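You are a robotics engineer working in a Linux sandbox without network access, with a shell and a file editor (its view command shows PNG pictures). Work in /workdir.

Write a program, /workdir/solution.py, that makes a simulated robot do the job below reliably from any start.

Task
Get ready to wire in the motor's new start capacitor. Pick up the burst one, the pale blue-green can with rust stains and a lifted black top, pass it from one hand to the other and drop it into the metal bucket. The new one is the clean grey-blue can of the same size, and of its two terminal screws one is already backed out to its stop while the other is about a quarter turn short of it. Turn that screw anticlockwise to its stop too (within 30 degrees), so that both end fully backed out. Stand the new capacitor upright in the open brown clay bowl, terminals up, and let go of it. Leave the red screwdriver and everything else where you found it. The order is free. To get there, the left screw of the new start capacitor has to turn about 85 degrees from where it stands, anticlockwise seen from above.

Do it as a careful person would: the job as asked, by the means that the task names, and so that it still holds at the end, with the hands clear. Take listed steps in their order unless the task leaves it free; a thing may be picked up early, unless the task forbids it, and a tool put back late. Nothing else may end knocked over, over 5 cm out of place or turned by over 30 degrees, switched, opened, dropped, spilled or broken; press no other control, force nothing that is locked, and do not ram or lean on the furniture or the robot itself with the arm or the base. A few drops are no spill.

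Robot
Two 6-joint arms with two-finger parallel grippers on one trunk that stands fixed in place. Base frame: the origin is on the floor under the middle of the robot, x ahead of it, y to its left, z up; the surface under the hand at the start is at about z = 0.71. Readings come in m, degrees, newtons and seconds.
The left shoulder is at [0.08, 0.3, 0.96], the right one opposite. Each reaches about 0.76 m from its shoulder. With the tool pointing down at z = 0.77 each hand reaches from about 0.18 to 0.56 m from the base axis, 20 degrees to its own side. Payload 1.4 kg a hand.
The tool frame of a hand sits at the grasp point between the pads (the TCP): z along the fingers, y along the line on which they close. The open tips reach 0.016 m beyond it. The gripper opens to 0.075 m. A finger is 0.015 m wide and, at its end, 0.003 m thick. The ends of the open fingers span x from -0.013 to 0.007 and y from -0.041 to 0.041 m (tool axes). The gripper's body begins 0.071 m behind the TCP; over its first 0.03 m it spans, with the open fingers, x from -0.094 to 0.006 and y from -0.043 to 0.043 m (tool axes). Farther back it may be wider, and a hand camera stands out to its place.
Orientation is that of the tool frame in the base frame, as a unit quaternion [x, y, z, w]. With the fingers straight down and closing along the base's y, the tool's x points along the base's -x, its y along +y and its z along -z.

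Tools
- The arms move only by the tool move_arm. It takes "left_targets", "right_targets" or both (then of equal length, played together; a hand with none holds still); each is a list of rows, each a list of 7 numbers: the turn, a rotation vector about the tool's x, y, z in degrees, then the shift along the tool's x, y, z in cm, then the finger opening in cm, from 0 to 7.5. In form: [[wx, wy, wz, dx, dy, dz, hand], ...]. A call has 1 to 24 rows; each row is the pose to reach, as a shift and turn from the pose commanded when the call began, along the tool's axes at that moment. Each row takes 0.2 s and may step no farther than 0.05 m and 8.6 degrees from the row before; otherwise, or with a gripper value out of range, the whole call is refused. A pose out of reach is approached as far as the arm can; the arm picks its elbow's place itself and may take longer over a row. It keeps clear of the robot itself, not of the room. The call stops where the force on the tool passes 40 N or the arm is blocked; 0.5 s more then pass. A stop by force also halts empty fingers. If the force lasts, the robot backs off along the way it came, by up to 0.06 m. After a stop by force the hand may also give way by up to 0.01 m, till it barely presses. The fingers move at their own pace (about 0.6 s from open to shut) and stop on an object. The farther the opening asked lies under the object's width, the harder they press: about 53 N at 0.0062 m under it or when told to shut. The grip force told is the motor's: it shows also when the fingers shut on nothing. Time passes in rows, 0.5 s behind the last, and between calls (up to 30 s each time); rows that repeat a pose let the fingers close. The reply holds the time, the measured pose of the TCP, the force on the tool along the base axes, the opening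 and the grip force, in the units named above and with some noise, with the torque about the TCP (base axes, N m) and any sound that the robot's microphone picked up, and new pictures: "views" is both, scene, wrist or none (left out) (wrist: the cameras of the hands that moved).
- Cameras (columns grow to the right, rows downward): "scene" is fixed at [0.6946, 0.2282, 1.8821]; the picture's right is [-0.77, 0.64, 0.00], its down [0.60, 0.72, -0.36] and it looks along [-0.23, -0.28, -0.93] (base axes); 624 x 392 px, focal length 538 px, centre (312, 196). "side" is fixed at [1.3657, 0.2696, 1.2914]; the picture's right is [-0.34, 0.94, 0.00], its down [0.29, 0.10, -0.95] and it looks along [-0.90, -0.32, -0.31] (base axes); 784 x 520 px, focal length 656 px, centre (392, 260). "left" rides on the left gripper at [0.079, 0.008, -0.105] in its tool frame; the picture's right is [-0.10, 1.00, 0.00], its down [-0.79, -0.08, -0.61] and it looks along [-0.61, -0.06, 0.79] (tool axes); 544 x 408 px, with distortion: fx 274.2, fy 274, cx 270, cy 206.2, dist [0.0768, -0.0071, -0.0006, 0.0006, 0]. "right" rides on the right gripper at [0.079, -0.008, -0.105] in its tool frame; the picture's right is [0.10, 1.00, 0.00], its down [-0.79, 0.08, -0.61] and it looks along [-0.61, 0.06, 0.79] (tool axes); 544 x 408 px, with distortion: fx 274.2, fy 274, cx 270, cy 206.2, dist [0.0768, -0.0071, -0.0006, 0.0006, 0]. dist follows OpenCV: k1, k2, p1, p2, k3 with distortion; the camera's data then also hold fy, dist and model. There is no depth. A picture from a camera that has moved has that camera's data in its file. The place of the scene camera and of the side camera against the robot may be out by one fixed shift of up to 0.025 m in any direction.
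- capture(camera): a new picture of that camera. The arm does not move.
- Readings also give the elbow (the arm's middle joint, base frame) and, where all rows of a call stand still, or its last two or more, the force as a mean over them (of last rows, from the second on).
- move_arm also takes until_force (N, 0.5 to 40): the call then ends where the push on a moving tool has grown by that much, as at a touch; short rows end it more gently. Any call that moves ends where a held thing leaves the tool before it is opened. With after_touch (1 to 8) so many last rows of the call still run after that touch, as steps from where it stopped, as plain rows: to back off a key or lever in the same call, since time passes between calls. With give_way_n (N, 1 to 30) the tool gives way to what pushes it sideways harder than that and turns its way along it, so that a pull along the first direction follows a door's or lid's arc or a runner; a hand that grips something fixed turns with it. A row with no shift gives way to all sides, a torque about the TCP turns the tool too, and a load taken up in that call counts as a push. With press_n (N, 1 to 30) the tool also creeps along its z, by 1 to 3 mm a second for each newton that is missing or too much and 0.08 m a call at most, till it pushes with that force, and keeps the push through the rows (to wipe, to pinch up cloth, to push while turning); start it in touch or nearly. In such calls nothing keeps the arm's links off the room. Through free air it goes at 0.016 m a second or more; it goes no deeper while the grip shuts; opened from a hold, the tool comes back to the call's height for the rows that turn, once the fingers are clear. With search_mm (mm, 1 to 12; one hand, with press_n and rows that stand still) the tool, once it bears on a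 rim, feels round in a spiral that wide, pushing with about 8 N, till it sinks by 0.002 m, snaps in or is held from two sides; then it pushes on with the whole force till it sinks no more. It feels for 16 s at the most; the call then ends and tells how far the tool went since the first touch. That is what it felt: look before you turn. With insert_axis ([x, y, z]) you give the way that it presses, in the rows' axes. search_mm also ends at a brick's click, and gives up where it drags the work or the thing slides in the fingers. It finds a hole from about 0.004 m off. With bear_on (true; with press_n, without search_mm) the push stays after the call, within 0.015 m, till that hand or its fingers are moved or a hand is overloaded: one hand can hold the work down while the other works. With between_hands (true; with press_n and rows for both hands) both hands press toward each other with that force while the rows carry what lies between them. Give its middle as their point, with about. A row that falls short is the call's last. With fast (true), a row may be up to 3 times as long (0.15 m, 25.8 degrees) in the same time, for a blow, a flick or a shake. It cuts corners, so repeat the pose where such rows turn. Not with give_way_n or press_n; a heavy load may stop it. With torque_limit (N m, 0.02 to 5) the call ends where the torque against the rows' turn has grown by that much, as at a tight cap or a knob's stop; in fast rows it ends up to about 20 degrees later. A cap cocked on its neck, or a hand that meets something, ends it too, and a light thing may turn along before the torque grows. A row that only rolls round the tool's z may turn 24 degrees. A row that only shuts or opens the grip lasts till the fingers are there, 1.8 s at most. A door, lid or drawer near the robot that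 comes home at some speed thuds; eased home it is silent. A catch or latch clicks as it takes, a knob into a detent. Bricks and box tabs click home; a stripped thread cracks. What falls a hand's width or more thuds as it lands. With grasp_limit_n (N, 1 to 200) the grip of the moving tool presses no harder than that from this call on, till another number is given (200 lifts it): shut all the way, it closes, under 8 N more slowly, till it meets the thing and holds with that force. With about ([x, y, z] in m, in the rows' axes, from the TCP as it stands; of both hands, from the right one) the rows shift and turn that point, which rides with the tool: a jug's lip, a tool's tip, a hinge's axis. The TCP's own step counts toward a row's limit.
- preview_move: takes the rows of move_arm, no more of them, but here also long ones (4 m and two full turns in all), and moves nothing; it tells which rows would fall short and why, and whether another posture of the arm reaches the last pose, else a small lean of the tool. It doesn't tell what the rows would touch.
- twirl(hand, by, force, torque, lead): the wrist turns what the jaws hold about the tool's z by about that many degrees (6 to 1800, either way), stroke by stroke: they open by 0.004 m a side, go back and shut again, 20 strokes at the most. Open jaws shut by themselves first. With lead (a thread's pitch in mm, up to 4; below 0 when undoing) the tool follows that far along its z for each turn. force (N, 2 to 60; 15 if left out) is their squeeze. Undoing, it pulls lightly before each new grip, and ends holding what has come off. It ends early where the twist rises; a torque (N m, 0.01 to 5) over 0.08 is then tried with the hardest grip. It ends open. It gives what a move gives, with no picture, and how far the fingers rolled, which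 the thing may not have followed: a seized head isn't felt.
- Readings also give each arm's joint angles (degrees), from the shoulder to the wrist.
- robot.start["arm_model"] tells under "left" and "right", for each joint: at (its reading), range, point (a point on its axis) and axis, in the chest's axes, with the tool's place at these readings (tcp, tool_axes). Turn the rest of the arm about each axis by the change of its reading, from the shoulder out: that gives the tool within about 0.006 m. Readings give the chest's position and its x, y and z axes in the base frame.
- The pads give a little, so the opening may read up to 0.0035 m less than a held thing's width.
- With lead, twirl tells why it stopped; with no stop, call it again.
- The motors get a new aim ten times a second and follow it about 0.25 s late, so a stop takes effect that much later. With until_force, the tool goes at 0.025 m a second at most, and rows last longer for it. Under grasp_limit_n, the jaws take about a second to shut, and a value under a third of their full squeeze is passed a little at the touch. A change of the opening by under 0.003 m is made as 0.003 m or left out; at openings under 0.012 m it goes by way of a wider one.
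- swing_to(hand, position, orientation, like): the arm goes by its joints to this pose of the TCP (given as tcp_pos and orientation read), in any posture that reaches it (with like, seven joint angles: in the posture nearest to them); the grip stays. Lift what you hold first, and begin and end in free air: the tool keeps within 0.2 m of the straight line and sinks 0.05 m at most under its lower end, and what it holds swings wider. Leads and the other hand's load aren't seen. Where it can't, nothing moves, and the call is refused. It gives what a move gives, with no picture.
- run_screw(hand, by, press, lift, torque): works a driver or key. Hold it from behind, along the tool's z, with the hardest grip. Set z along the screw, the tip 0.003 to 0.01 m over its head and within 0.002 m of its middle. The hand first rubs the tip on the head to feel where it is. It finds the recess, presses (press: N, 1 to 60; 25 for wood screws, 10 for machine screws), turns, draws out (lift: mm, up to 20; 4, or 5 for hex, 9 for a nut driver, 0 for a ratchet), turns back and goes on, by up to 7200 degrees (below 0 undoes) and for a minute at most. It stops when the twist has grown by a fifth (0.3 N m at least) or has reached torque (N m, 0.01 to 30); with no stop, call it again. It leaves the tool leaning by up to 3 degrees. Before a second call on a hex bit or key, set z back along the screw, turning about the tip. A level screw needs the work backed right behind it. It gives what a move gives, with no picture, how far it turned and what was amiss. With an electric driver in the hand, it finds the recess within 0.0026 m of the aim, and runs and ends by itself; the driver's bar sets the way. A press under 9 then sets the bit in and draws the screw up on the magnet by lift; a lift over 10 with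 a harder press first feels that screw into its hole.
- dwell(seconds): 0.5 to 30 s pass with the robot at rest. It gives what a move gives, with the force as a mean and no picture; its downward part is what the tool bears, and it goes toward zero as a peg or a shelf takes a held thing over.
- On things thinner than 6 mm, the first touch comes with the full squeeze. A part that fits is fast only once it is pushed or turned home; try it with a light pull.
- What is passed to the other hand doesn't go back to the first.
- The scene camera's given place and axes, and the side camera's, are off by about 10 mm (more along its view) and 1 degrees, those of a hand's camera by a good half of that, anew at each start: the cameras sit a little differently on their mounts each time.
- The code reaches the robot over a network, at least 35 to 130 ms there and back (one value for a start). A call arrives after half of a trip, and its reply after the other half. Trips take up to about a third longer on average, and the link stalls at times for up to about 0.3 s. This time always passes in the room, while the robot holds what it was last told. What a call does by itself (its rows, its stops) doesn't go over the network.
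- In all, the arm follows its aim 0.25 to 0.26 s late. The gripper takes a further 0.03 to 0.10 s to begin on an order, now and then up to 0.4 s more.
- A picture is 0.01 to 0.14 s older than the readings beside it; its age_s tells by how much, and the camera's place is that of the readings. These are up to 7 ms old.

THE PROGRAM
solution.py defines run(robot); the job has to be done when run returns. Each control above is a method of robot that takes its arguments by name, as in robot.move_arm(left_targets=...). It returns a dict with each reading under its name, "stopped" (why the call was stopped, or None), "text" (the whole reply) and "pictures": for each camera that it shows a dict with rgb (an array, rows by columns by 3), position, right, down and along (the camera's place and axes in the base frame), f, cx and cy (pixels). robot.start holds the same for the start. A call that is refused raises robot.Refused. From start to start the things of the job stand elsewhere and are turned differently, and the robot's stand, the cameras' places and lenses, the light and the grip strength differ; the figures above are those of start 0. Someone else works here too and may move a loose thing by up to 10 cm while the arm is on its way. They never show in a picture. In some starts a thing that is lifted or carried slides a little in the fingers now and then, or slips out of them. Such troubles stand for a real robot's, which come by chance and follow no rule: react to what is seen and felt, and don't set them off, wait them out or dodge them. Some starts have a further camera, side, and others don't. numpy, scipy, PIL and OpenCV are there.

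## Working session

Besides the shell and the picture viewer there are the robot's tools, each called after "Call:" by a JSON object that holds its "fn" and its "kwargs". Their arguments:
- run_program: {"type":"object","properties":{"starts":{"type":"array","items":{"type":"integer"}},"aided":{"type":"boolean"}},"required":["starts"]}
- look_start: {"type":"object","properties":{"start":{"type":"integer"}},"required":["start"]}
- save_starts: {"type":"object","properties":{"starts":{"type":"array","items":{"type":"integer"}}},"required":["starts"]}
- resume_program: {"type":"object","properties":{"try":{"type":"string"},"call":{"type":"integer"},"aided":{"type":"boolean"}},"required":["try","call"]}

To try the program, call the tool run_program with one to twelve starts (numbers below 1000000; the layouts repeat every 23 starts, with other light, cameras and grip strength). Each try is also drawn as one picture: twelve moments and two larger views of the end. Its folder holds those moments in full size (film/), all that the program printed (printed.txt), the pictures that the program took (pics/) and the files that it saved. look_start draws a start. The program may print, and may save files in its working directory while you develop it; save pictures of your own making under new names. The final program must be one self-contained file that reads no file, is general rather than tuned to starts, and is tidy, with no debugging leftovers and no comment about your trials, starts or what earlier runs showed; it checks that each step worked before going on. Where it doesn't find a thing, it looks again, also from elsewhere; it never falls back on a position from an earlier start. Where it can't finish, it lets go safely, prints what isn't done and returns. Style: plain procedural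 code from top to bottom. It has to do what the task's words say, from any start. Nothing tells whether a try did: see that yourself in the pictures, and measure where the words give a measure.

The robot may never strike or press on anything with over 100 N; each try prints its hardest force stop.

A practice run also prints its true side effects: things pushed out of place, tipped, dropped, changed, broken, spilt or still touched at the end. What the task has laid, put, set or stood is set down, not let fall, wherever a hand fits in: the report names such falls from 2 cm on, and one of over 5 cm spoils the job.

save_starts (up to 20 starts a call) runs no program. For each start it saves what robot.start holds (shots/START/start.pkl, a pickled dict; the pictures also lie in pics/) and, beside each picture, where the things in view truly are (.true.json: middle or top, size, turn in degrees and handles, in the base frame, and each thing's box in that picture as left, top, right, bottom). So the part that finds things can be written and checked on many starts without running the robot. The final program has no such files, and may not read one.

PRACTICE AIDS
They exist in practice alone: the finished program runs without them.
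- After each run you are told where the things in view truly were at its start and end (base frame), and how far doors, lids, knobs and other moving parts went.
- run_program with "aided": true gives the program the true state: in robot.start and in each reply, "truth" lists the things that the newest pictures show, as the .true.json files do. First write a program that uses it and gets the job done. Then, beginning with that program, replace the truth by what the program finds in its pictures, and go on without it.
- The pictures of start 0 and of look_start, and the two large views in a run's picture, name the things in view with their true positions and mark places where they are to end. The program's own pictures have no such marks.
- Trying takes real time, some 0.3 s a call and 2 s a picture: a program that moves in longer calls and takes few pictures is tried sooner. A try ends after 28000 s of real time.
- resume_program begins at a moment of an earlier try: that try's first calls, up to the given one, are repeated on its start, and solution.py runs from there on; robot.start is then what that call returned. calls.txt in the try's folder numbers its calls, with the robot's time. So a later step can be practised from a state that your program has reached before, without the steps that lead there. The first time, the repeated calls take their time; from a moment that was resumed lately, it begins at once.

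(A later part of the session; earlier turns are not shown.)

```bash
cd /workdir; f=runs/020_start135/trace.txt; n=$(grep -n "no clear way" $f | head -1 | cut -d: -f1); sed -n "$((n-45)),$((n+3))p" $f | cut -c1-210
```

```text
    patch [0.796 0.356 0.735] 0.2955 0.2734 -0.0106
    patch [0.808 0.476 0.735] 0.5333 0.2791 -0.0089
  21 t36.3 l travel<calibrate p [ 0.33  -0.02   0.811] err [-0.  0.  1.] [ 0.2 -0.5  0.1] F [-2.6, 2.9, 0.2] o 0.075 q [50. 50. 72. 58. 90. -0.]
  22 t38.1 l set_grip<calibrate p [ 0.33  -0.02   0.811] err [-0.  0.  1.] [ 0.2 -0.5  0.1] F [-3.5, 2.5, -0.4] o 0.075 q [50. 50. 72. 58. 90. -0.]
  view 9 left (call 23)
  24 t40.5 l set_grip<calibrate p [ 0.331 -0.021  0.81 ] err [ 1. -1.  0.] [ 0.3 -0.5 -0. ] F [-2.0, 0.9, 0.6] o 0.0163 q [50. 50. 72. 58. 90. -0.]
  view 10 left (call 25)
  26 t42.8 l set_grip<calibrate p [ 0.331 -0.02   0.811] err [ 1. -1.  1.] [ 0.3 -0.4 -0. ] F [0.1, -0.5, 0.4] o 0.0747 q [50. 50. 72. 58. 90. -0.]
    calibrate left [-0.5342 -1.2561  3.3144  0.4145] [-0.0192 -0.1848  0.0211 -0.1351  0.0858  0.2501 -0.088   0.0717]
  28 t50.8 l travel<park p [0.241 0.463 1.061] err [1. 3. 1.] [-0.1 -0.2  0.1] F [2.7, 1.4, 1.2] o 0.0747 q [-42. -17. 101.  71.  92.   3.]
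  view 11 scene (call 29)
    sight bucket 0.7175 [0.5686 0.1806 0.968 ]
  30 t54.0 r travel<succeeds p [ 0.505 -0.249  0.855] err [-1. -1.  4.] [-0.1 -0.4  0.3] F [-1.1, -0.6, -0.3] o 0.0746 q [ 6. 38. 81. 45. 90. -0.]
  view 12 right (call 31)
    outline burst [ 0.536 -0.244  0.735] [ 0.5563 -0.2372  0.741 ] 0.9667
    label unlike 0.5446
    identify burst 0.2583 0.0414 False
    end 144 0.1623
    inked 1551 2695
    found burst [ 0.5563 -0.2372  0.741 ] [0.9982 0.0269 0.0534] [-0.0048  0.9264 -0.3766]
  32 t56.5 r set_grip<pick_up p [ 0.505 -0.249  0.855] err [-1. -1.  4.] [-0.1 -0.4  0.3] F [-1.8, -0.5, 1.0] o 0.0746 q [ 6. 38. 81. 45. 90. -0.]
  33 t58.0 r travel<pick_up p [ 0.553 -0.24   0.826] err [-2. -3.  4.] [-0.2  0.1 -0.2] F [-10.3, -1.7, 0.7] o 0.0746 q [ 7. 49. 69. 44. 92.  5.]
  view 13 right (call 34)
    outline burst [ 0.5563 -0.2372  0.735 ] [ 0.5554 -0.2376  0.7379] 0.975
    label unlike 0.5265
    identify burst 0.2584 0.0436 False
    end 136 0.2244
    inked 1780 2390
  35 t60.1 r reach<pick_up p [ 0.568 -0.238  0.79 ] err [ 2. -1.  7.] [-0.4 -0.2  0.1] F [-2.3, -0.9, 0.7] o 0.0746 q [ 7. 52. 72. 34. 92.  5.]
  36 t61.4 r reach<pick_up p [ 0.565 -0.238  0.781] err [ 1. -1.  5.] [-0.3 -0.5  0.1] F [1.7, 0.1, 0.7] o 0.0746 q [ 7. 52. 75. 31. 92.  5.]
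  37 t62.6 r reach<pick_up p [ 0.565 -0.238  0.782] err [-1. -2.  3.] [-0.3 -0.3  0.1] F [-5.9, -1.3, 0.6] o 0.0746 q [ 7. 53. 74. 32. 92.  5.]
  38 t63.8 r reach<pick_up p [ 0.567 -0.237  0.784] err [-0. -2.  4.] [-0.3 -0.4 -0. ] F [-5.9, -1.4, 1.3] o 0.0746 q [ 7. 53. 73. 33. 92.  5.]
  view 14 right (call 39)
    outline burst [ 0.5554 -0.2376  0.7379] [ 0.5526 -0.2373  0.7372] 0.973
    label unlike 0.5406
    identify burst 0.2839 0.0416 False
    end 117 0.1414
    inked 1685 2225
  40 t65.8 r reach<pick_up p [ 0.579 -0.238  0.745] err [-1. -1.  4.] [ 0. -0.  0.] F [-2.2, -0.3, 1.1] o 0.0746 q [ 7. 60. 69. 30. 92.  5.]
  41 t67.0 r reach<pick_up p [ 0.579 -0.236  0.74 ] err [-2. -1.  4.] [-0.1  0.2 -0.1] F [-5.0, -0.8, 0.7] o 0.0746 q [ 7. 61. 69. 30. 92.  5.]
  42 t69.2 r set_grip<close_on p [ 0.58  -0.236  0.741] err [-0. -1.  4.] [ 0.  -0.1 -0.2] F [-0.1, 0.0, 1.5] o 0.0495 q [ 7. 61. 68. 30. 92.  5.]
  43 t70.7 r rise<pick_up p [ 0.574 -0.236  0.776] err [ -7.  -1. -15.] [ 0.2  2.  -0.3] F [5.6, 0.2, -4.3] o 0.0495 q [ 7. 57. 66. 38. 92.  5.]
  view 15 right (call 44)
    held right 0.9277 [ 0.0299 -0.     -0.0068] [-0.9512  0.0076  0.3083] [ 0.0273 -0.     -0.007 ] [-0.9504  0.      0.3111]
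  45 t73.3 r travel<pass_can p [ 0.464 -0.142  0.806] err [ -1.  -5. -11.] [1.5 1.  0.9] F [4.7, 1.3, -3.6] o 0.0495 q [ 9. 44. 91. 32. 55. -0.]
bin_burst_can: no clear way for the left arm
  46 t75.2 l set_grip<free_hand p [0.241 0.463 1.06 ] err [1. 3. 0.] [-0.1 -0.  -0. ] F [1.1, 0.9, 1.7] o 0.0747 q [-42. -17. 101.  71.  92.   3.]
  view 16 right (call 47)
    held right 0.9286 [ 0.0299  0.0001 -0.0071] [-0.9505  0.0114  0.3105] [ 0.0299 -0.     -0.0068] [-0.9512  0.0076  0.3083]
```

```bash
cd /workdir; f=runs/020_start134/trace.txt; n=$(grep -n "fell short" $f | head -1 | cut -d: -f1); sed -n "$((n-30)),$((n+45))p" $f | cut -c1-260
```

```text
    label 0.8916 65 0.0598
    held right 0.8406 [ 0.0276 -0.0004  0.0101] [-0.9711  0.0212 -0.2377] [0.0286 0.     0.01  ] [-0.9696  0.     -0.2446]
  view 51 scene (call 151)
    sight bowl 0.6578 [ 0.7447 -0.0522  0.786 ]
  view 52 right (call 152)
    label 0.9009 65 0.0569
    held right 0.9855 [ 0.0276 -0.0004  0.0101] [-0.971   0.0212 -0.2381] [ 0.0276 -0.0004  0.0101] [-0.9711  0.0212 -0.2377]
  154 t230.8 r travel<stand_new_can p [ 0.733 -0.058  0.89 ] err [ -8.  -5. -25.] [ 0.4  4.8 -0.2] F [0.9, 0.6, -1.6] o 0.0492 q [ 20.  64.  54. -10.  90.   1.]
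  view 53 right (call 155)
    label 0.9676 65 0.0611
    held right 0.6377 [0.0264 0.0002 0.014 ] [-0.9333  0.0013 -0.3592] [ 0.0276 -0.0004  0.0101] [-0.971   0.0212 -0.2381]
  156 t232.6 r stand_new_can<succeeds p [ 0.744 -0.052  0.892] err [ -6.  -3. -19.] [0.1 3.2 0.4] F [-9.5, -3.5, -1.1] o 0.0492 q [20. 69. 44. -3. 90.  1.]
  view 54 scene (call 157)
    still bowl 0.2192 0.9963
  view 55 right (call 158)
    label 0.8976 65 0.0728
    held right 0.6582 [0.0264 0.0002 0.014 ] [-0.9337  0.0013 -0.3581] [0.0264 0.0002 0.014 ] [-0.9333  0.0013 -0.3592]
  159 t234.8 r lower<stand_new_can p [ 0.741 -0.053  0.876] err [ -6.  -3. -15.] [0.1 3.2 0.6] F [-0.6, -0.3, 0.7] o 0.0492 q [20. 70. 45. -4. 90.  0.]
  160 t236.6 r lower<stand_new_can p [ 0.74  -0.054  0.855] err [ -7.  -3. -16.] [-0.1  3.6  0.3] F [-1.3, -0.2, 0.3] o 0.0492 q [20. 72. 46. -6. 90. -0.]
  161 t238.3 r lower<stand_new_can p [ 0.741 -0.054  0.835] err [ -7.  -3. -16.] [-0.3  3.6 -0. ] F [-1.2, -0.9, 1.0] o 0.0492 q [20. 74. 46. -9. 90. -0.]
  162 t240.3 r lower<stand_new_can p [ 0.739 -0.054  0.811] err [ -9.  -4. -20.] [-0.2  4.3 -0.2] F [-6.7, -3.1, 0.1] o 0.0492 q [ 20.  76.  46. -11.  90.   0.]
  163 t241.7 r lower<stand_new_can p [ 0.742 -0.054  0.805] err [ -8.  -4. -20.] [-0.1  3.9 -0.3] F [-2.6, -1.5, -0.7] o 0.0492 q [ 20.  78.  45. -13.  90.   0.]
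  164 t243.0 r lower<stand_new_can p [ 0.742 -0.054  0.803] err [ -7.  -4. -16.] [-0.1  3.4 -0.4] F [0.0, 0.5, -0.2] o 0.0492 q [ 20.  78.  46. -13.  90.   0.]
  165 t244.4 r lower<stand_new_can p [ 0.74  -0.054  0.794] err [ -8.  -4. -19.] [-0.1  3.6 -0.3] F [-7.5, -3.2, 0.5] o 0.0492 q [ 20.  79.  45. -13.  90.   0.]
  166 t245.7 r lower<stand_new_can p [ 0.741 -0.054  0.788] err [ -8.  -4. -19.] [-0.   4.  -0.1] F [-8.1, -4.0, 0.9] o 0.0492 q [ 20.  80.  44. -13.  90.   0.]
  167 t247.1 r lower<stand_new_can p [ 0.742 -0.053  0.788] err [ -7.  -3. -13.] [0.  3.6 0.1] F [-8.0, -3.3, 1.8] o 0.0492 q [ 20.  81.  44. -14.  90.   0.]
  168 t248.4 r lower<stand_new_can p [ 0.744 -0.052  0.788] err [-5. -2. -7.] [-0.   2.9  0. ] F [-6.0, -2.6, 2.6] o 0.0492 q [ 20.  81.  43. -15.  90.   0.]
  169 t249.4 r rise<lower p [ 0.744 -0.053  0.788] err [ -5.  -3. -19.] [-0.   2.8  0. ] F [5.3, 1.7, -2.7] o 0.0492 q [ 20.  81.  44. -15.  90.   0.]
  TEXT right hand out of reach, approached as far as the arm can: row 1 (row 1: the arm is stretched; short by 0.0 m and 3.0 degrees)
  170 t251.2 r set_grip<let_go p [ 0.744 -0.053  0.788] err [0. 0. 0.] [0. 0. 0.] F [0.5, 0.4, -0.6] o 0.075 q [ 20.  81.  44. -15.  90.   0.]
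stand_new_can: the right arm fell short
  171 t253.0 l set_grip<free_hand p [0.241 0.461 1.061] err [1. 1. 1.] [ 0.  -0.1 -0. ] F [-0.1, 0.4, 0.2] o 0.0747 q [-41. -17. 101.  71.  92.   4.]
  172 t254.5 r free_hand<succeeds p [ 0.695 -0.07   0.816] err [3. 2. 8.] [ 0.1  1.2 -0. ] F [4.9, 1.9, -1.3] o 0.075 q [ 20.  63.  74. -26.  90.   0.]
  173 t256.3 r set_grip<free_hand p [ 0.695 -0.07   0.817] err [3. 2. 9.] [ 0.1  1.2 -0. ] F [4.7, 2.1, -3.5] o 0.075 q [ 20.  63.  74. -26.  90.   0.]
  174 t260.7 r travel<park p [ 0.308 -0.418  0.919] err [ 8.  2. 19.] [ 0.1  0.1 -0. ] F [2.9, -1.6, -1.3] o 0.075 q [-25.  12. 106.  63.  90.  -0.]
  175 t261.7 r travel<park p [ 0.299 -0.419  0.899] err [-1.  1. -1.] [-0.   0.4 -0. ] F [2.6, 0.9, -0.7] o 0.075 q [-26.  12. 110.  58.  90.  -1.]
  view 56 scene (call 176)
    patch [ 0.768 -0.052  0.735] 0.7917 0.2639 -0.0012
    patch [ 0.588 -0.232  0.735] 0.5417 0.0 0.0
    patch [ 0.664 -0.236  0.735] 0.425 0.0 0.0
    patch [ 0.64  -0.104  0.735] 0.425 0.0 0.0
    patch [0.748 0.06  0.735] 0.4333 0.0 0.0
    patch [ 0.704 -0.168  0.735] 0.375 0.0 0.0
  177 t266.2 r travel<succeeds p [ 0.605 -0.11   0.915] err [-3. -2.  6.] [-0.3 -0.2  0.1] F [-2.1, -0.8, -0.3] o 0.075 q [19. 50. 52. 42. 90.  0.]
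  view 57 right (call 178)
    outline new [ 0.768 -0.052  0.735] [ 0.7443 -0.0462  0.7659] 0.8305
    label 0.8142 14 0.0979
    identify new 0.3647 0.0063 True
  179 t268.3 r travel<succeeds p [ 0.613 -0.096  0.912] err [-0. -1.  7.] [-0.2 -0.7  0.3] F [3.4, 1.2, 1.0] o 0.075 q [20. 54. 46. 44. 90.  0.]
  view 58 right (call 180)
    outline new [ 0.741  -0.0473  0.7565] [ 0.7436 -0.0473  0.7678] 0.7869
    label 0.8159 14 0.0662
    identify new 0.3758 0.0014 True
    found new [ 0.741  -0.0481  0.7561] [ 0.0082 -0.0211  0.9997] [-0.9408 -0.3389  0.0005]
  view 59 scene (call 181)
    sight bowl 0.5214 [ 0.7422 -0.0526  0.786 ]
  182 t271.0 r set_grip<pick_up p [ 0.613 -0.096  0.911] err [-0. -1.  6.] [-0.2 -0.7  0.3] F [-3.4, -1.5, -1.9] o 0.075 q [20. 54. 46. 44. 90.  0.]
  183 t275.2 r travel<pick_up p [ 0.659 -0.079  0.826] err [ 1.  1. 11.] [ 0.  -0.5 -0.2] F [2.8, 2.7, 0.2] o 0.075 q [ 20.  55.  91. -39.  90.   1.]
  view 60 right (call 184)
    outline new [ 0.741  -0.0481  0.7561] [0.7428 0.1878 0.7457] 0.7129
    label unlike 0.0
    identify new 0.265 0.0049 False
    end 144 1.4054
    inked 0 0
stand_new_can: the new can isn't where it was
  185 t277.7 l set_grip<free_hand p [0.241 0.461 1.061] err [1. 1. 1.] [ 0.  -0.1 -0. ] F [0.2, 0.3, 0.4] o 0.0747 q [-41. -17. 101.  71.  92.   4.]
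  186 t279.3 r free_hand<succeeds p [ 0.601 -0.101  0.826] err [-3. -1. -7.] [ 0.1  1.  -0.2] F [3.6, 0.6, -4.0] o 0.075 q [ 20.  46. 110. -47.  90.   1.]
  187 t281.0 r set_grip<free_hand p [ 0.601 -0.101  0.826] err [-3. -1. -7.] [ 0.1  1.  -0.2] F [3.6, 1.5, -3.2] o 0.075 q [ 20.  46. 110. -47.  90.   1.]
  188 t286.0 r travel<park p [ 0.296 -0.417  0.898] err [-4.  3. -2.] [0.  0.6 0.3] F [1.1, 0.3, -1.9] o 0.075 q [-26.  11. 112.  58.  90.  -1.]
  189 t290.0 r travel<succeeds p [ 0.612 -0.096  0.91 ] err [-1. -0.  6.] [ 0.  -0.5  0.2] F [7.5, 3.4, 2.1] o 0.075 q [20. 54. 47. 44. 90.  0.]
  view 61 right (call 190)
    outline new [ 0.741  -0.0481  0.7561] [ 0.7449 -0.0474  0.7571] 0.88
    label 0.8447 16 0.0621
    identify new 0.3747 0.0005 True
    found new [ 0.7421 -0.0485  0.7561] [ 0.012  -0.023   0.9997] [-0.9416 -0.3368  0.0036]
  view 62 scene (call 191)
```

```bash
cd /workdir; grep -h -A1 "TEXT.*out of reach" runs/01[4-9]*/{trace,printed}.txt runs/020*/trace.txt 2>/dev/null | cut -c1-230 | head -40; echo; f=runs/020_start130/trace.txt; n=$(grep -n "fell short" $f | head -1 | cut -d: -f1); sed -n "$((n-6)),$((n+12))p" $f | cut -c1-220
```

```text
  TEXT right hand out of reach, approached as far as the arm can: row 2 (row 2: the arm is stretched; short by 0.009 m and 3.0 degrees)
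  88 t156.2 r reach<pick_up p [ 0.609 -0.023  0.726] err [0. 0. 0.] [0. 0. 0.] F [1.7, 1.3, -2.1] o 0.0749 q [ 32.  90.  16.  47. 122.  44.]
  TEXT right hand out of reach, approached as far as the arm can: row 1 (row 1: the arm is stretched; short by 0.012 m and 3.0 degrees)
  89 t157.0 r reach<pick_up p [ 0.612 -0.022  0.729] err [0. 0. 0.] [0. 0. 0.] F [2.8, 1.9, -1.2] o 0.0749 q [ 32.  90.  16.  46. 122.  44.]
  TEXT right hand out of reach, approached as far as the arm can: row 1 (row 1: the arm is stretched; short by 0.009 m and 3.0 degrees)
  90 t157.8 r reach<pick_up p [ 0.616 -0.019  0.739] err [0. 0. 0.] [0. 0. 0.] F [0.8, 1.3, -1.2] o 0.0749 q [ 32.  89.  16.  46. 121.  44.]
  TEXT right hand out of reach, approached as far as the arm can: row 1 (row 1: the arm is stretched; short by 0.009 m and 3.0 degrees)
  91 t158.7 r reach<pick_up p [ 0.606 -0.026  0.718] err [0. 0. 0.] [0. 0. 0.] F [5.1, 4.5, -3.6] o 0.0749 q [ 32.  90.  18.  46. 121.  44.]
--
  TEXT left hand out of reach, approached as far as the arm can: row 2 (row 2: the arm would meet the robot's body; short by 0.009 m and 0.0 degrees)
  72 t113.2 l recover<attempt p [ 0.294 -0.094  0.87 ] err [0. 0. 0.] [0. 0. 0.] F [1.5, -1.0, -2.0] o 0.075 q [ 73.  28. 136. -46. 116. -79.]
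--
  TEXT left hand out of reach, approached as far as the arm can: row 1 (row 1: the arm would meet the robot's body; short by 0.012 m and 0.0 degrees)
  73 t113.9 l recover<attempt p [ 0.294 -0.094  0.87 ] err [0. 0. 0.] [0. 0. 0.] F [1.2, -1.9, -2.1] o 0.075 q [ 73.  28. 136. -46. 116. -79.]
--
  TEXT left hand out of reach, approached as far as the arm can: row 1 (row 1: the arm would meet the robot's body; short by 0.012 m and 0.0 degrees)
  74 t114.7 l recover<attempt p [ 0.294 -0.094  0.87 ] err [0. 0. 0.] [0. 0. 0.] F [1.7, -3.0, -2.2] o 0.075 q [ 73.  28. 136. -46. 116. -79.]
--
  TEXT left hand out of reach, approached as far as the arm can: row 1 (row 1: the arm would meet the robot's body; short by 0.013 m and 0.0 degrees)
  75 t115.5 l recover<attempt p [ 0.294 -0.094  0.87 ] err [0. 0. 0.] [0. 0. 0.] F [0.8, -2.7, -3.0] o 0.075 q [ 73.  28. 136. -46. 116. -79.]
--
  TEXT left hand out of reach, approached as far as the arm can: row 1 (row 1: the arm would meet the robot's body; short by 0.012 m and 0.0 degrees)
  76 t116.2 l recover<attempt p [ 0.294 -0.094  0.87 ] err [0. 0. 0.] [0. 0. 0.] F [1.7, -1.9, -2.4] o 0.075 q [ 73.  28. 136. -46. 116. -79.]
--
  TEXT left hand out of reach, approached as far as the arm can: row 1 (row 1: the arm would meet the robot's body; short by 0.012 m and 0.0 degrees)
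  77 t117.0 l recover<attempt p [ 0.294 -0.094  0.87 ] err [0. 0. 0.] [0. 0. 0.] F [1.0, -1.4, -2.4] o 0.075 q [ 73.  28. 136. -46. 116. -79.]
--
  TEXT left hand out of reach, approached as far as the arm can: row 1 (row 1: the arm would meet the robot's body; short by 0.013 m and 0.0 degrees)
  78 t117.7 l recover<attempt p [ 0.294 -0.094  0.87 ] err [0. 0. 0.] [0. 0. 0.] F [0.6, -2.0, -2.4] o 0.075 q [ 73.  28. 136. -46. 116. -79.]
--
  TEXT left hand out of reach, approached as far as the arm can: row 1 (row 1: the arm would meet the robot's body; short by 0.012 m and 0.0 degrees)
  79 t118.5 l recover<attempt p [ 0.294 -0.094  0.87 ] err [0. 0. 0.] [0. 0. 0.] F [1.9, -3.1, -1.8] o 0.075 q [ 73.  28. 136. -46. 116. -79.]
--
  TEXT left hand out of reach, approached as far as the arm can: row 1 (row 1: the arm would meet the robot's body; short by 0.011 m and 0.0 degrees)
  80 t119.3 l recover<attempt p [ 0.294 -0.094  0.87 ] err [0. 0. 0.] [0. 0. 0.] F [1.3, -2.5, -2.9] o 0.075 q [ 73.  28. 136. -46. 116. -79.]
--
  TEXT left hand out of reach, approached as far as the arm can: row 1 (row 1: the arm would meet the robot's body; short by 0.012 m and 0.0 degrees)
  81 t120.0 l recover<attempt p [ 0.294 -0.094  0.87 ] err [0. 0. 0.] [0. 0. 0.] F [2.2, -2.9, -2.1] o 0.075 q [ 73.  28. 136. -46. 116. -79.]
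--
  TEXT left hand out of reach, approached as far as the arm can: row 1 (row 1: the arm would meet the robot's body; short by 0.011 m and 0.0 degrees)

  103 t162.3 r lower<lay_down p [ 0.394 -0.187  0.739] err [ 7.  2. 11.] [-0.1 -1.7 -0. ] F [-4.6, -1.5, 10.2] o 0.0494 q [ 19.  30. 133. -10.  91.   4.]
  104 t163.9 r lower<lay_down p [ 0.394 -0.187  0.739] err [14.  5. 16.] [-0.1 -3.3 -0. ] F [-4.0, -1.3, 12.5] o 0.0494 q [ 19.  30. 132.  -9.  91.   4.]
  105 t165.2 r lower<lay_down p [ 0.394 -0.187  0.738] err [14.  5. 22.] [-0.1 -3.3 -0.1] F [-6.0, -1.0, 17.8] o 0.0494 q [ 19.  30. 132.  -9.  91.   4.]
  106 t166.2 r rise<lower p [ 0.394 -0.187  0.74 ] err [15.  5. 11.] [-0.1 -3.2 -0.1] F [-1.5, -0.9, 5.2] o 0.0494 q [ 19.  30. 132.  -9.  91.   4.]
  TEXT right hand out of reach, approached as far as the arm can: row 1 (row 1: the arm can't take that pose from this posture; short by 0.0 m and 3.0 degrees)
  107 t167.6 r set_grip<let_go p [ 0.395 -0.187  0.741] err [0. 0. 0.] [0. 0. 0.] F [-0.1, 0.4, 1.1] o 0.0623 q [ 19.  30. 132.  -9.  91.   4.]
turn_screw: the right arm fell short
  108 t169.4 l set_grip<free_hand p [0.242 0.461 1.058] err [ 2.  1. -2.] [ 0.1 -0.3  0.4] F [1.1, -0.1, 0.7] o 0.0749 q [-41. -17. 102.  70.  92.   3.]
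  109 t171.1 r free_hand<succeeds p [ 0.354 -0.2    0.781] err [-14.  -5. -13.] [ 0.1  0.1 -0. ] F [2.8, 1.0, -2.2] o 0.0623 q [ 19.  15. 141.  -3.  91.   4.]
  110 t173.1 r set_grip<free_hand p [ 0.353 -0.2    0.78 ] err [-16.  -6. -14.] [0.1 0.5 0. ] F [1.9, 0.9, -2.4] o 0.0749 q [ 19.  15. 142.  -3.  91.   4.]
  111 t176.3 r travel<park p [ 0.283 -0.424  0.885] err [-17.  -4. -15.] [ 0.2  1.  -0. ] F [0.0, 0.5, -2.2] o 0.0749 q [-28.  11. 115.  55.  90.  -3.]
  112 t177.3 r travel<park p [ 0.302 -0.423  0.905] err [ 2. -3.  5.] [ 0.3 -0.9 -0.2] F [-1.8, 0.1, -0.7] o 0.0749 q [-27.  11. 110.  58.  90.  -2.]
  view 33 scene (call 113)
    patch [ 0.38  -0.188  0.735] 1.0 0.3326 0.0107
    patch [ 0.744 -0.516  0.735] 0.8068 0.3415 -0.0074
    patch [0.808 0.368 0.735] 0.3913 0.301 -0.0076
    patch [0.776 0.528 0.735] 0.5 0.2794 -0.0083
    patch [ 0.424 -0.176  0.735] 0.5 0.3063 0.0066
    patch [0.764 0.484 0.735] 0.2549 0.2832 -0.0071
```

```bash
cd /workdir; f=runs/020_start136/trace.txt; n=$(grep -n "isn't where" $f | head -1 | cut -d: -f1); sed -n "$((n-22)),$((n+26))p" $f | cut -c1-200; echo ......;  grep -E "found burst|identify burst|^bin_" $f | head -60 | cut -c1-150
```

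```text
  view 9 left (call 23)
  24 t40.7 l set_grip<calibrate p [ 0.33  -0.022  0.814] err [-0. -2.  4.] [-0.1 -0.6  0. ] F [1.5, -1.1, 1.5] o 0.0157 q [50. 50. 72. 58. 90.  0.]
  view 10 left (call 25)
  26 t42.9 l set_grip<calibrate p [ 0.329 -0.021  0.814] err [-1. -1.  4.] [ 0.  -0.3  0. ] F [-2.8, 3.6, -0.2] o 0.0746 q [50. 50. 72. 58. 90.  0.]
    calibrate left [-6.4347 -0.9589 11.2109  0.265 ] [-0.0838 -0.1273  0.0177 -0.1068  0.2475  0.1513 -0.1804  0.0842]
  28 t49.8 l travel<park p [0.239 0.463 1.06 ] err [-1.  3.  0.] [-0.1  0.3  0. ] F [2.3, 2.1, 3.5] o 0.0746 q [-42. -17. 101.  71.  92.   3.]
  view 11 scene (call 29)
    sight bucket 0.704 [0.5807 0.3913 0.968 ]
  30 t53.8 r travel<succeeds p [ 0.518 -0.147  0.857] err [-1. -1.  6.] [-0.3 -0.4  0.1] F [-1.0, -0.8, -0.1] o 0.0749 q [18. 47. 66. 52. 90.  0.]
  view 12 right (call 31)
    outline burst [ 0.548 -0.136  0.735] [ 0.5466 -0.1372  0.7344] 0.9667
    label 0.5529 16 0.5111
    identify burst 0.311 0.0371 False
    end 144 0.1616
    inked 912 2460
    found burst [ 0.5466 -0.1372  0.7344] [ 0.9989 -0.0226 -0.0409] [ 0.0128  0.9741 -0.2256]
  32 t56.2 r set_grip<pick_up p [ 0.518 -0.147  0.856] err [-1. -1.  6.] [-0.3 -0.4  0.1] F [-2.2, -1.2, 0.9] o 0.0749 q [18. 47. 66. 52. 90.  0.]
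  33 t57.8 r travel<pick_up p [ 0.546 -0.139  0.826] err [-0. -2.  4.] [-0.1 -0.3 -0.1] F [-0.3, -0.9, 1.3] o 0.0749 q [19. 53. 61. 48. 96. 19.]
  view 13 right (call 34)
    outline burst [ 0.5466 -0.1372  0.735 ] [0.5716 0.0025 0.737 ] 1.0
    label 0.8875 41 0.0999
    identify burst 0.2825 0.0026 True
bin_burst_can: the burst can isn't where it was
  35 t60.4 l set_grip<free_hand p [0.239 0.463 1.06 ] err [-1.  3.  0.] [-0.2  0.4  0. ] F [1.1, -0.9, 1.5] o 0.0746 q [-42. -17. 101.  71.  92.   3.]
  36 t61.9 r free_hand<succeeds p [ 0.526 -0.14   0.87 ] err [ -1.  -3. -10.] [ 0.1  1.  -0.3] F [0.2, -1.3, -1.6] o 0.0749 q [19. 48. 61. 55. 96. 20.]
  37 t63.7 r set_grip<free_hand p [ 0.527 -0.14   0.87 ] err [-1. -3. -9.] [ 0.1  1.  -0.3] F [0.7, -0.5, -1.4] o 0.0749 q [19. 48. 61. 55. 96. 20.]
  38 t67.2 r travel<park p [ 0.302 -0.421  0.898] err [ 2. -1. -2.] [ 0.4 -0.1 -0. ] F [0.7, -1.5, 0.8] o 0.0749 q [-26.  12. 110.  58.  90.  -1.]
  view 14 scene (call 39)
    sight bucket 0.7041 [0.5809 0.3912 0.968 ]
  40 t71.1 r travel<succeeds p [ 0.519 -0.146  0.854] err [2. 1. 3.] [-0.1 -0.2 -0.1] F [-10.2, -3.8, -0.5] o 0.0749 q [18. 48. 66. 52. 90.  0.]
  view 15 right (call 41)
    outline burst [ 0.5466 -0.1372  0.735 ] [0.5703 0.0018 0.7357] 1.0
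    label 0.852 22 0.1382
    identify burst 0.2733 0.005 True
    outline burst [ 0.5466 -0.1372  0.735 ] [ 0.6392 -0.1398  0.7183] 0.7879
    label unlike 0.4296
    identify burst 0.2674 0.0412 False
    end 144 0.1746
    inked 206 1085
  42 t74.3 r travel<succeeds p [ 0.543 -0.164  0.943] err [1. 2. 3.] [-0.  -0.4 -0.3] F [-5.2, -1.1, -1.1] o 0.0749 q [16. 57. 28. 80. 90.  0.]
  view 16 right (call 43)
    outline burst [ 0.6392 -0.1398  0.7183] [ 0.6336 -0.1423  0.732 ] 0.775
    label 0.6127 14 0.3131
    identify burst 0.2926 0.0368 False
    end 144 0.1699
    inked 627 1332
    found burst [ 0.6336 -0.1423  0.732 ] [ 0.9992 -0.0284 -0.0287] [ 0.0192  0.96   -0.2792]
  44 t77.0 r set_grip<pick_up p [ 0.543 -0.164  0.943] err [1. 2. 3.] [-0.  -0.4 -0.3] F [-5.5, -1.0, -1.7] o 0.0749 q [16. 57. 28. 80. 90.  0.]
  45 t80.8 r travel<pick_up p [ 0.573 -0.143  0.797] err [-1. -3. -9.] [ 0.2  1.  -0.3] F [5.5, 1.4, -0.8] o 0.0749 q [ 20.  46.  89.   8. 103.  17.]
......
    identify burst 0.311 0.0371 False
    found burst [ 0.5466 -0.1372  0.7344] [ 0.9989 -0.0226 -0.0409] [ 0.0128  0.9741 -0.2256]
    identify burst 0.2825 0.0026 True
bin_burst_can: the burst can isn't where it was
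    identify burst 0.2733 0.005 True
    identify burst 0.2674 0.0412 False
    identify burst 0.2926 0.0368 False
    found burst [ 0.6336 -0.1423  0.732 ] [ 0.9992 -0.0284 -0.0287] [ 0.0192  0.96   -0.2792]
    identify burst 0.2554 0.0312 False
bin_burst_can: the burst can isn't where it was
    identify burst 0.3132 0.0408 False
    found burst [ 0.6371 -0.1367  0.7244] [ 0.9729  0.0295 -0.2292] [-0.0573  0.9916 -0.1157]
    identify burst 0.2688 0.0319 False
bin_burst_can: the burst can isn't where it was
    identify burst 0.3161 0.0387 False
    found burst [ 0.6356 -0.1386  0.7328] [ 0.9996 -0.0246 -0.0151] [ 0.0214  0.9828 -0.1834]
    identify burst 0.2203 -0.0023 False
bin_burst_can: the burst can isn't where it was
    identify burst 0.3146 0.0408 False
    found burst [ 0.6371 -0.1363  0.7239] [ 0.9733  0.0266 -0.2279] [-0.0569  0.9902 -0.1275]
    identify burst 0.2626 0.0296 False
bin_burst_can: the burst can isn't where it was
    identify burst 0.3146 0.0399 False
    found burst [ 0.6366 -0.1383  0.7256] [ 0.9727  0.0234 -0.2309] [-0.0587  0.9874 -0.147 ]
    identify burst 0.2603 0.0295 False
bin_burst_can: the burst can isn't where it was
    identify burst 0.3148 0.0394 False
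    found burst [ 0.6363 -0.1372  0.7254] [ 0.9722  0.026  -0.2327] [-0.0611  0.9875 -0.145 ]
    identify burst 0.2663 0.0293 False
    identify burst 0.2666 0.0452 False
bin_burst_can: stopped in row 12 (right hand): the held thing left the tool; the commanded pose is now the measured one
    identify burst 0.2997 0.0399 False
    found burst [ 0.5521 -0.1582  0.7337] [ 0.9949  0.0939 -0.0357] [ 0.0476 -0.7535 -0.6557]
    identify burst 0.3276 0.0381 False
    identify burst 0.2864 0.0458 False
```

```bash
cd /workdir; f=runs/020_start136/trace.txt; n=$(grep -n "row 12" $f | head -1 | cut -d: -f1); sed -n "$((n-32)),$((n+6))p" $f | cut -c1-200; python3 dev/sheet.py 020_start136 3 0.8 14-17 19 20 22 23 32
```

```text
  104 t181.1 r travel<succeeds p [ 0.588 -0.152  0.85 ] err [0. 0. 6.] [-0.1 -0.4  0.1] F [-9.3, -3.2, -0.6] o 0.0749 q [16. 54. 56. 44. 90.  0.]
  view 35 right (call 105)
    outline burst [ 0.6366 -0.1383  0.735 ] [ 0.6363 -0.1372  0.7254] 0.8417
    label unlike 0.4664
    identify burst 0.3148 0.0394 False
    end 144 0.139
    inked 441 2072
    found burst [ 0.6363 -0.1372  0.7254] [ 0.9722  0.026  -0.2327] [-0.0611  0.9875 -0.145 ]
  106 t183.7 r set_grip<pick_up p [ 0.588 -0.152  0.85 ] err [0. 0. 6.] [-0.1 -0.4  0.1] F [-6.6, -1.8, -0.1] o 0.0749 q [16. 54. 56. 44. 90.  0.]
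  107 t186.1 r travel<pick_up p [ 0.576 -0.141  0.799] err [-1. -2. -6.] [ 0.1  0.8 -0.3] F [4.8, 1.0, -1.0] o 0.0749 q [ 20.  46.  88.   8. 101.  14.]
  view 36 right (call 108)
    outline burst [ 0.6363 -0.1372  0.735 ] [ 0.6429 -0.138   0.7258] 0.6604
    label unlike 0.4903
    identify burst 0.2663 0.0293 False
    end 144 0.0796
    inked 65 130
  109 t188.2 r reach<pick_up p [ 0.618 -0.134  0.772] err [1. 3. 7.] [-0.2 -0.4 -0.3] F [-9.9, -3.1, 1.8] o 0.0749 q [ 18.  61.  64.  22. 101.  16.]
  110 t189.3 r reach<pick_up p [ 0.618 -0.137  0.767] err [3. 3. 9.] [-0.1 -0.8 -0.3] F [-4.3, -0.9, 1.1] o 0.0749 q [ 18.  62.  64.  22. 101.  16.]
  111 t190.5 r reach<pick_up p [ 0.618 -0.138  0.765] err [4. 2. 9.] [-0.1 -1.2 -0.2] F [-0.8, 0.0, 0.7] o 0.0749 q [ 18.  62.  64.  21. 101.  16.]
  view 37 right (call 112)
    outline burst [ 0.6429 -0.138   0.7258] [ 0.6437 -0.1409  0.7245] 0.7212
    label unlike 0.3354
    identify burst 0.2666 0.0452 False
    end 144 0.085
    inked 85 64
  113 t192.6 r reach<pick_up p [ 0.647 -0.14   0.735] err [4. 1. 9.] [-0.1 -0.6  0.2] F [-4.6, -2.0, 1.1] o 0.0749 q [17. 72. 51. 23. 99. 14.]
  114 t193.7 r reach<pick_up p [ 0.643 -0.141  0.727] err [ 4.  1. 10.] [-0.1 -1.1  0.1] F [-1.5, 0.8, 2.1] o 0.0749 q [17. 72. 53. 21. 99. 13.]
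  115 t195.7 r set_grip<close_on p [ 0.643 -0.14   0.727] err [ 4.  2. 10.] [-0.2 -1.1  0.3] F [1.1, 0.7, 2.1] o 0.049 q [17. 72. 53. 21. 99. 13.]
  116 t197.0 r rise<pick_up p [ 0.623 -0.146  0.747] err [-16.  -4. -25.] [ 0.8  3.3 -0.5] F [3.6, 0.9, -4.3] o 0.049 q [17. 68. 55. 28. 99. 13.]
  view 38 right (call 117)
    held right 0.4321 [-0.0028  0.0014  0.0045] [-0.792   0.0162  0.6104] [ 0.0005 -0.      0.0022] [-0.7605  0.      0.6494]
    held right 0.8256 [ 0.0016  0.0038 -0.0032] [-0.7365  0.0718  0.6727] [ 0.0005 -0.      0.0022] [-0.7605  0.      0.6494]
  TEXT stopped in row 12 (right hand): the held thing left the tool; the commanded pose is now the measured one
  118 t200.4 r travel<lay_down p [ 0.537 -0.161  0.775] err [0. 0. 0.] [0. 0. 0.] F [0.6, 0.8, 0.3] o 0.0 q [ 17.  40. 107.  -8.  95.  10.]
bin_burst_can: stopped in row 12 (right hand): the held thing left the tool; the commanded pose is now the measured one
  119 t202.2 l set_grip<free_hand p [0.239 0.462 1.059] err [-1.  3. -1.] [-0.1  0.3  0.1] F [0.4, -0.9, -0.6] o 0.0746 q [-42. -17. 101.  71.  92.   3.]
  120 t204.1 r set_grip<free_hand p [ 0.535 -0.161  0.774] err [-1. -0. -1.] [ 0.1  0.4 -0. ] F [-0.4, -0.9, -1.2] o 0.0061 q [ 17.  40. 107.  -8.  95.  10.]
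  121 t205.7 r free_hand<succeeds p [ 0.497 -0.168  0.819] err [-1. -1. -2.] [-0.2  0.3 -0.1] F [3.3, -0.1, -0.7] o 0.0061 q [ 18.  28. 116.  -4.  96.  11.]
  122 t207.8 r set_grip<free_hand p [ 0.497 -0.168  0.819] err [-1. -1. -2.] [-0.2  0.3 -0.2] F [3.6, 1.2, -2.8] o 0.0749 q [ 18.  28. 116.  -4.  96.  11.]
```

View /workdir/dev/m1.png

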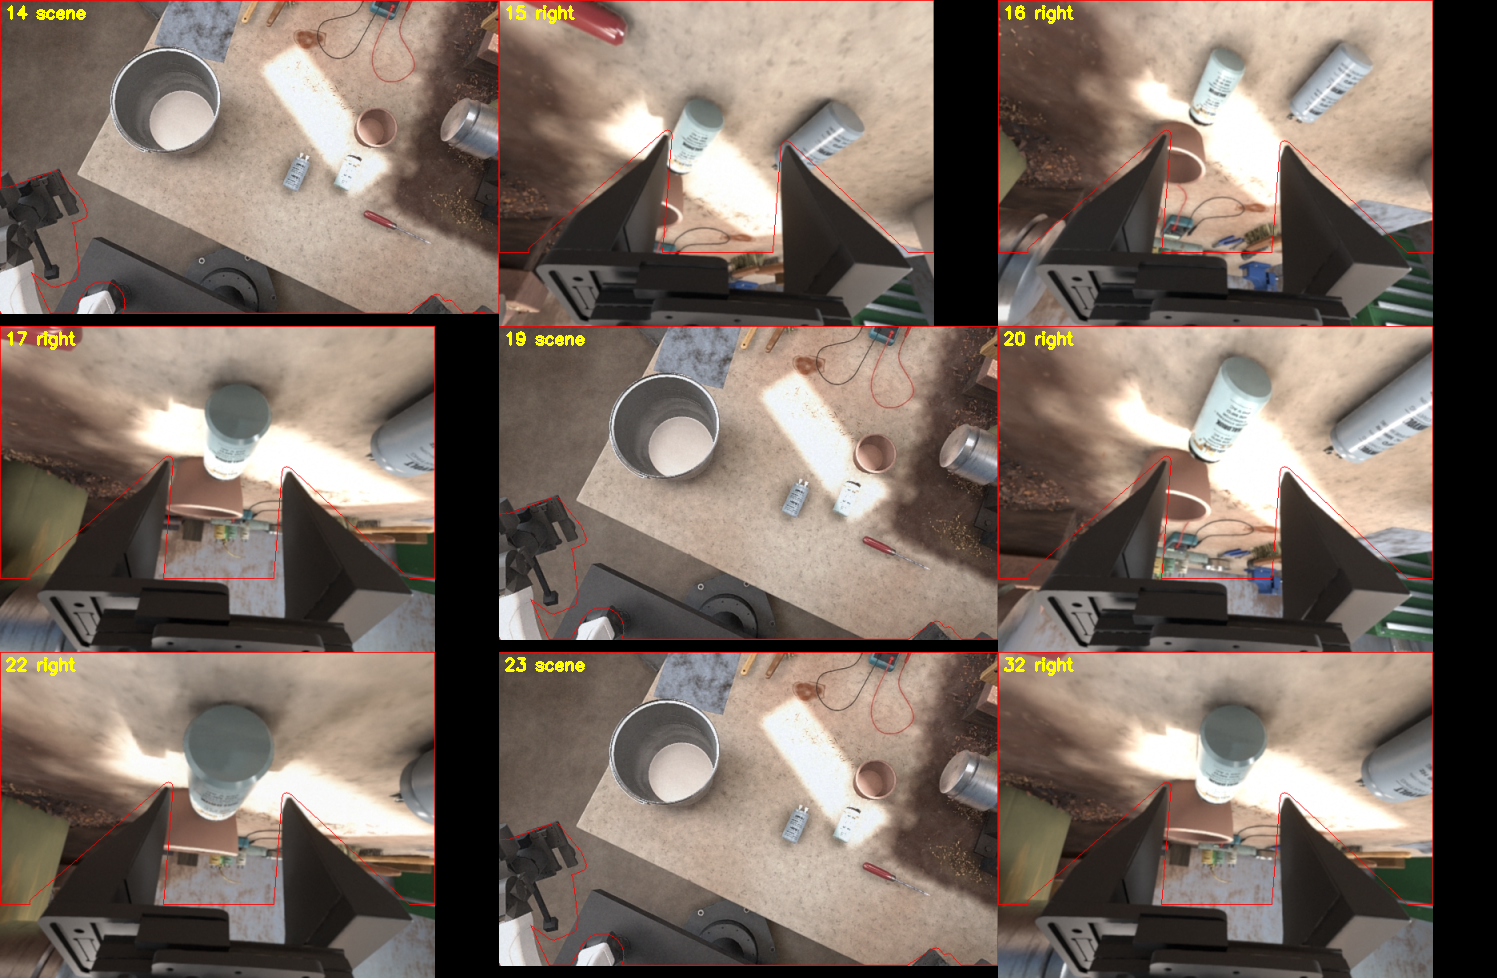

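```bash
cd /workdir; for r in 102 129 136 115; do f=runs/020_start$r/trace.txt; echo == $r; for n in $(grep -n "^turn_screw" $f | cut -d: -f1); do sed -n "$((n-14)),$((n))p" $f | grep -v "label 0" | cut -c1-190; sed -n "$n,\$p" $f | grep -m1 "found new"; echo; done; done
```

```text
== 102
    outline new [ 0.5161 -0.0992  0.735 ] [ 0.516  -0.1001  0.7335] 0.9917
    identify new 0.346 0.0137 True
  74 t121.9 r reach<pick_up p [ 0.506 -0.1    0.783] err [-3.  0.  5.] [ 0.3 -0.  -0. ] F [-7.9, -2.7, 1.6] o 0.0749 q [23. 61. 56. 55. 93. 22.]
  75 t123.0 r reach<pick_up p [ 0.511 -0.099  0.778] err [-2.  1.  5.] [ 0.2 -0.3 -0. ] F [-7.5, -1.7, 0.6] o 0.0749 q [23. 63. 54. 55. 93. 22.]
  view 26 right (call 76)
    outline new [ 0.5162 -0.1     0.7318] [ 0.5187 -0.1017  0.7335] 1.0
    identify new 0.3575 0.0113 True
  77 t124.7 r reach<pick_up p [ 0.516 -0.1    0.739] err [-2.  2.  5.] [ 0.   0.1 -0.1] F [-4.4, -1.5, 0.8] o 0.0749 q [23. 68. 52. 52. 93. 22.]
  78 t125.9 r reach<pick_up p [ 0.518 -0.102  0.734] err [-2.  1.  4.] [ 0.1  0.1 -0.2] F [-6.3, -2.5, 1.1] o 0.0749 q [22. 70. 51. 52. 93. 22.]
  79 t127.9 r set_grip<close_on p [ 0.52  -0.102  0.734] err [-1.  2.  4.] [ 0.  -0.1 -0.2] F [2.9, 2.6, 1.7] o 0.0494 q [23. 70. 51. 52. 93. 22.]
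  TEXT stopped in row 4 (right hand): the held thing left the tool; the commanded pose is now the measured one
  80 t129.7 r rise<pick_up p [ 0.518 -0.102  0.778] err [0. 0. 0.] [0. 0. 0.] F [-0.2, 0.0, -1.0] o 0.0 q [22. 66. 48. 59. 93. 22.]
turn_screw: stopped in row 4 (right hand): the held thing left the tool; the commanded pose is now the measured one
    found new [ 0.5065 -0.1168  0.7313] [ 0.9995  0.0159 -0.0285] [ 0.0324 -0.3859  0.922 ]

== 129
  82 t139.5 r reach<pick_up p [ 0.427 -0.069  0.78 ] err [-1.  1.  3.] [-0.3 -0.4 -0.1] F [-3.1, -3.2, 0.6] o 0.0661 q [ 40.  45.  92.  31. 108. -14.]
  83 t140.8 r reach<pick_up p [ 0.425 -0.071  0.78 ] err [-0.  1.  3.] [ 0.1 -0.2  0.1] F [-2.7, -2.8, 1.1] o 0.0661 q [ 40.  45.  91.  31. 108. -13.]
  view 27 right (call 84)
    outline new [ 0.4432 -0.0761  0.7307] [ 0.4449 -0.0794  0.7311] 0.9833
    label unlike 0.2562
    identify new 0.3948 0.0071 False
    end 144 0.3864
    inked 0 6
  85 t143.0 r reach<pick_up p [ 0.442 -0.077  0.743] err [-0.  2.  5.] [ 0.3 -0.1  0.2] F [-2.1, -0.8, 2.3] o 0.0661 q [ 38.  50.  92.  24. 108. -16.]
  86 t144.2 r reach<pick_up p [ 0.444 -0.078  0.74 ] err [2. 2. 6.] [ 0.4 -0.7  0.2] F [-0.1, 1.1, 0.8] o 0.0661 q [ 38.  50.  92.  23. 107. -16.]
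  87 t145.5 r reach<pick_up p [ 0.442 -0.08   0.737] err [2. 1. 4.] [ 0.3 -0.8  0.1] F [-1.7, -1.5, 2.5] o 0.0661 q [ 38.  50.  92.  23. 107. -16.]
  88 t147.6 r set_grip<close_on p [ 0.442 -0.08   0.737] err [2. 0. 5.] [ 0.6 -0.5  0.2] F [-3.6, -2.3, 3.0] o 0.049 q [ 38.  51.  92.  23. 107. -16.]
  TEXT stopped in row 4 (right hand): the held thing left the tool; the commanded pose is now the measured one
  89 t148.9 r rise<pick_up p [ 0.438 -0.082  0.782] err [0. 0. 0.] [0. 0. 0.] F [2.0, 0.2, -2.1] o 0.0 q [ 38.  45.  90.  32. 107. -16.]
turn_screw: stopped in row 4 (right hand): the held thing left the tool; the commanded pose is now the measured one
    found new [ 0.4377 -0.0876  0.7347] [ 0.6039  0.7969 -0.0145] [-0.5909  0.4354 -0.6792]

    outline new [ 0.3932 -0.201   0.735 ] [ 0.3955 -0.2045  0.738 ] 0.975
    identify new 0.3246 -0.003 True
  196 t314.0 r reach<pick_up p [ 0.392 -0.224  0.788] err [ 2. -1.  3.] [ 0.3 -0.6 -0.1] F [0.5, 0.3, 1.8] o 0.0661 q [  4.  31. 113.  28.  69.  -8.]
  197 t315.3 r reach<pick_up p [ 0.39  -0.224  0.785] err [ 1. -1.  3.] [ 0.5 -0.6 -0. ] F [0.1, 0.1, 1.1] o 0.0661 q [  4.  31. 113.  28.  69.  -8.]
  view 46 right (call 198)
    outline new [ 0.3957 -0.2038  0.7362] [ 0.3947 -0.204   0.7365] 0.9917
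    identify new 0.3415 0.0005 True
  199 t317.6 r reach<pick_up p [ 0.393 -0.208  0.746] err [-1. -1.  3.] [-0.1 -0.   0.2] F [-2.1, -1.6, 1.8] o 0.0661 q [  6.  38. 114.  20.  69.  -6.]
  200 t318.8 r reach<pick_up p [ 0.395 -0.206  0.742] err [ 1. -0.  2.] [-0.1 -0.4  0.2] F [-1.1, -0.4, 1.0] o 0.0661 q [  6.  39. 114.  19.  69.  -6.]
  201 t320.9 r set_grip<close_on p [ 0.395 -0.206  0.742] err [ 1. -1.  2.] [-0.1 -0.4  0.2] F [-0.4, -0.4, 0.8] o 0.0493 q [  6.  39. 114.  19.  69.  -6.]
  TEXT stopped in row 4 (right hand): the held thing left the tool; the commanded pose is now the measured one
  202 t322.3 r rise<pick_up p [ 0.392 -0.207  0.791] err [0. 0. 0.] [0. 0. 0.] F [-2.1, -0.7, -0.8] o 0.0 q [  6.  31. 112.  29.  69.  -6.]
turn_screw: stopped in row 4 (right hand): the held thing left the tool; the commanded pose is now the measured one
    found new [ 0.3501 -0.1142  0.7345] [ 0.9506  0.3088 -0.0328] [-0.3049  0.9081 -0.2871]

== 136
    identify new 0.3267 -0.0032 False
    end 144 0.1261
    inked 108 84
  179 t300.1 r reach<pick_up p [0.568 0.005 0.74 ] err [-2.  4.  6.] [-0.7 -0.2  0.1] F [-4.8, -2.9, 1.5] o 0.0749 q [ 34.  67.  61.  19. 110.  31.]
  180 t301.3 r reach<pick_up p [0.569 0.001 0.731] err [-2.  4.  4.] [-0.6 -0.   0.1] F [-6.5, -3.7, 1.5] o 0.0749 q [ 34.  68.  60.  19. 110.  31.]
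  181 t302.4 r reach<pick_up p [0.57  0.001 0.733] err [-2.  3.  4.] [-0.5  0.2  0.1] F [-5.9, -3.4, 1.7] o 0.0749 q [ 34.  68.  59.  20. 110.  31.]
  182 t304.4 r set_grip<close_on p [0.572 0.002 0.735] err [-1.  5.  6.] [-0.6  0.1 -0.1] F [-2.9, -1.8, 1.2] o 0.0493 q [ 34.  69.  59.  20. 111.  31.]
  183 t305.7 r rise<pick_up p [ 0.56  -0.006  0.76 ] err [-12.  -4. -24.] [ 1.1  2.8 -1.2] F [4.9, 3.3, -3.6] o 0.0493 q [ 34.  65.  58.  27. 111.  31.]
  view 57 right (call 184)
    label unlike 0.0
    held right 0.7229 [0.0006 0.0001 0.0008] [-0.7782  0.0244  0.6276] [ 0.0018 -0.      0.0026] [-0.7672  0.      0.6414]
  185 t310.2 r travel<lay_down p [ 0.373 -0.192  0.763] err [-12.  -2.  -8.] [ 0.2  3.2 -0.1] F [2.6, 3.0, -4.8] o 0.0493 q [ 20.  20. 146. -22.  93.   6.]
  TEXT stopped in row 7 (right hand): the held thing left the tool; the commanded pose is now the measured one
  186 t312.5 r lower<lay_down p [ 0.419 -0.179  0.774] err [0. 0. 0.] [0. 0. 0.] F [-0.2, 1.4, -0.6] o 0.0 q [ 19.  25. 146. -39.  92.   5.]
turn_screw: stopped in row 7 (right hand): the held thing left the tool; the commanded pose is now the measured one
    found new [ 0.4015 -0.1805  0.7315] [ 0.9716  0.236  -0.0153] [ 0.0224 -0.0273  0.9994]

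  201 t339.5 r pinch_screw<turn_screw p [ 0.464 -0.159  0.749] err [-0. -2.  2.] [ 0.   0.4 -0. ] F [-1.7, -0.4, 1.6] o 0.0144 q [14. 55. 77. 47. 88. 43.]
  view 62 right (call 202)
    servo 0 [ 0.3138  0.4279 -1.1964] [-0.3408  0.2549 -0.3479]
  203 t342.1 r pinch_screw<turn_screw p [ 0.464 -0.158  0.751] err [-0. -1.  3.] [0.3 0.1 0.3] F [-1.7, -0.4, 1.3] o 0.0144 q [15. 55. 77. 48. 88. 43.]
  view 63 right (call 204)
    servo 0 [ 2.5567 -1.3391  1.5611] [ 0.1282 -0.1277 -0.1867]
  205 t344.6 r pinch_screw<turn_screw p [ 0.461 -0.158  0.749] err [-1. -1.  2.] [0.5 0.4 0.3] F [-0.1, -1.1, 1.4] o 0.0144 q [15. 55. 78. 47. 88. 43.]
  view 64 right (call 206)
    servo 0 [ 0.6315  0.4757 -0.4368] [-0.0292 -0.3947 -0.2231]
  207 t346.8 r set_grip<pinch_screw p [ 0.461 -0.158  0.749] err [-0. -1.  2.] [0.4 0.3 0. ] F [1.9, -0.1, 2.6] o 0.0128 q [15. 55. 78. 47. 88. 43.]
    pinch 0.0128
turn_screw: the fingertips missed the screw's head
    found new [ 0.394  -0.1823  0.7305] [ 0.9772  0.2117 -0.015 ] [ 0.0211 -0.0264  0.9994]

== 115
    servo 0.025 [ 4.4805 -0.2528  3.9709] [ 0.5076  0.4417 -0.5885]
    servo 0.008 [ 4.6108 -0.4041 20.9697] [ 0.5076  0.4417 -0.5885]
  119 t183.5 r pinch_screw<turn_screw p [ 0.445 -0.165  0.757] err [3. 2. 5.] [-0.8 -0.4  0.4] F [-0.1, 0.7, 1.9] o 0.0145 q [18. 51. 84. 46. 96. 42.]
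  view 36 right (call 120)
    servo 0.008 [ 1.5703  1.0208 -0.8629] [-0.0417 -0.01   -0.2901]
    servo 0 [1.5689 1.0267 7.1371] [-0.0417 -0.01   -0.2901]
  121 t185.9 r pinch_screw<turn_screw p [ 0.444 -0.164  0.749] err [3. 2. 5.] [-0.6 -0.5  0.4] F [0.4, 0.2, 1.0] o 0.0145 q [18. 52. 84. 45. 96. 42.]
  view 37 right (call 122)
    servo 0 [-0.4083 -0.0933 -0.423 ] [-2.8751  2.2621 -0.3544]
  123 t188.6 r set_grip<pinch_screw p [ 0.444 -0.164  0.749] err [3. 1. 5.] [-0.5 -0.6  0.1] F [0.5, 1.1, 1.8] o 0.0129 q [18. 52. 84. 45. 96. 42.]
    pinch 0.0129
turn_screw: the fingertips missed the screw's head
    found new [ 0.3809 -0.1985  0.7317] [ 0.9659  0.2587 -0.0031] [-0.0055  0.0326  0.9995]
```

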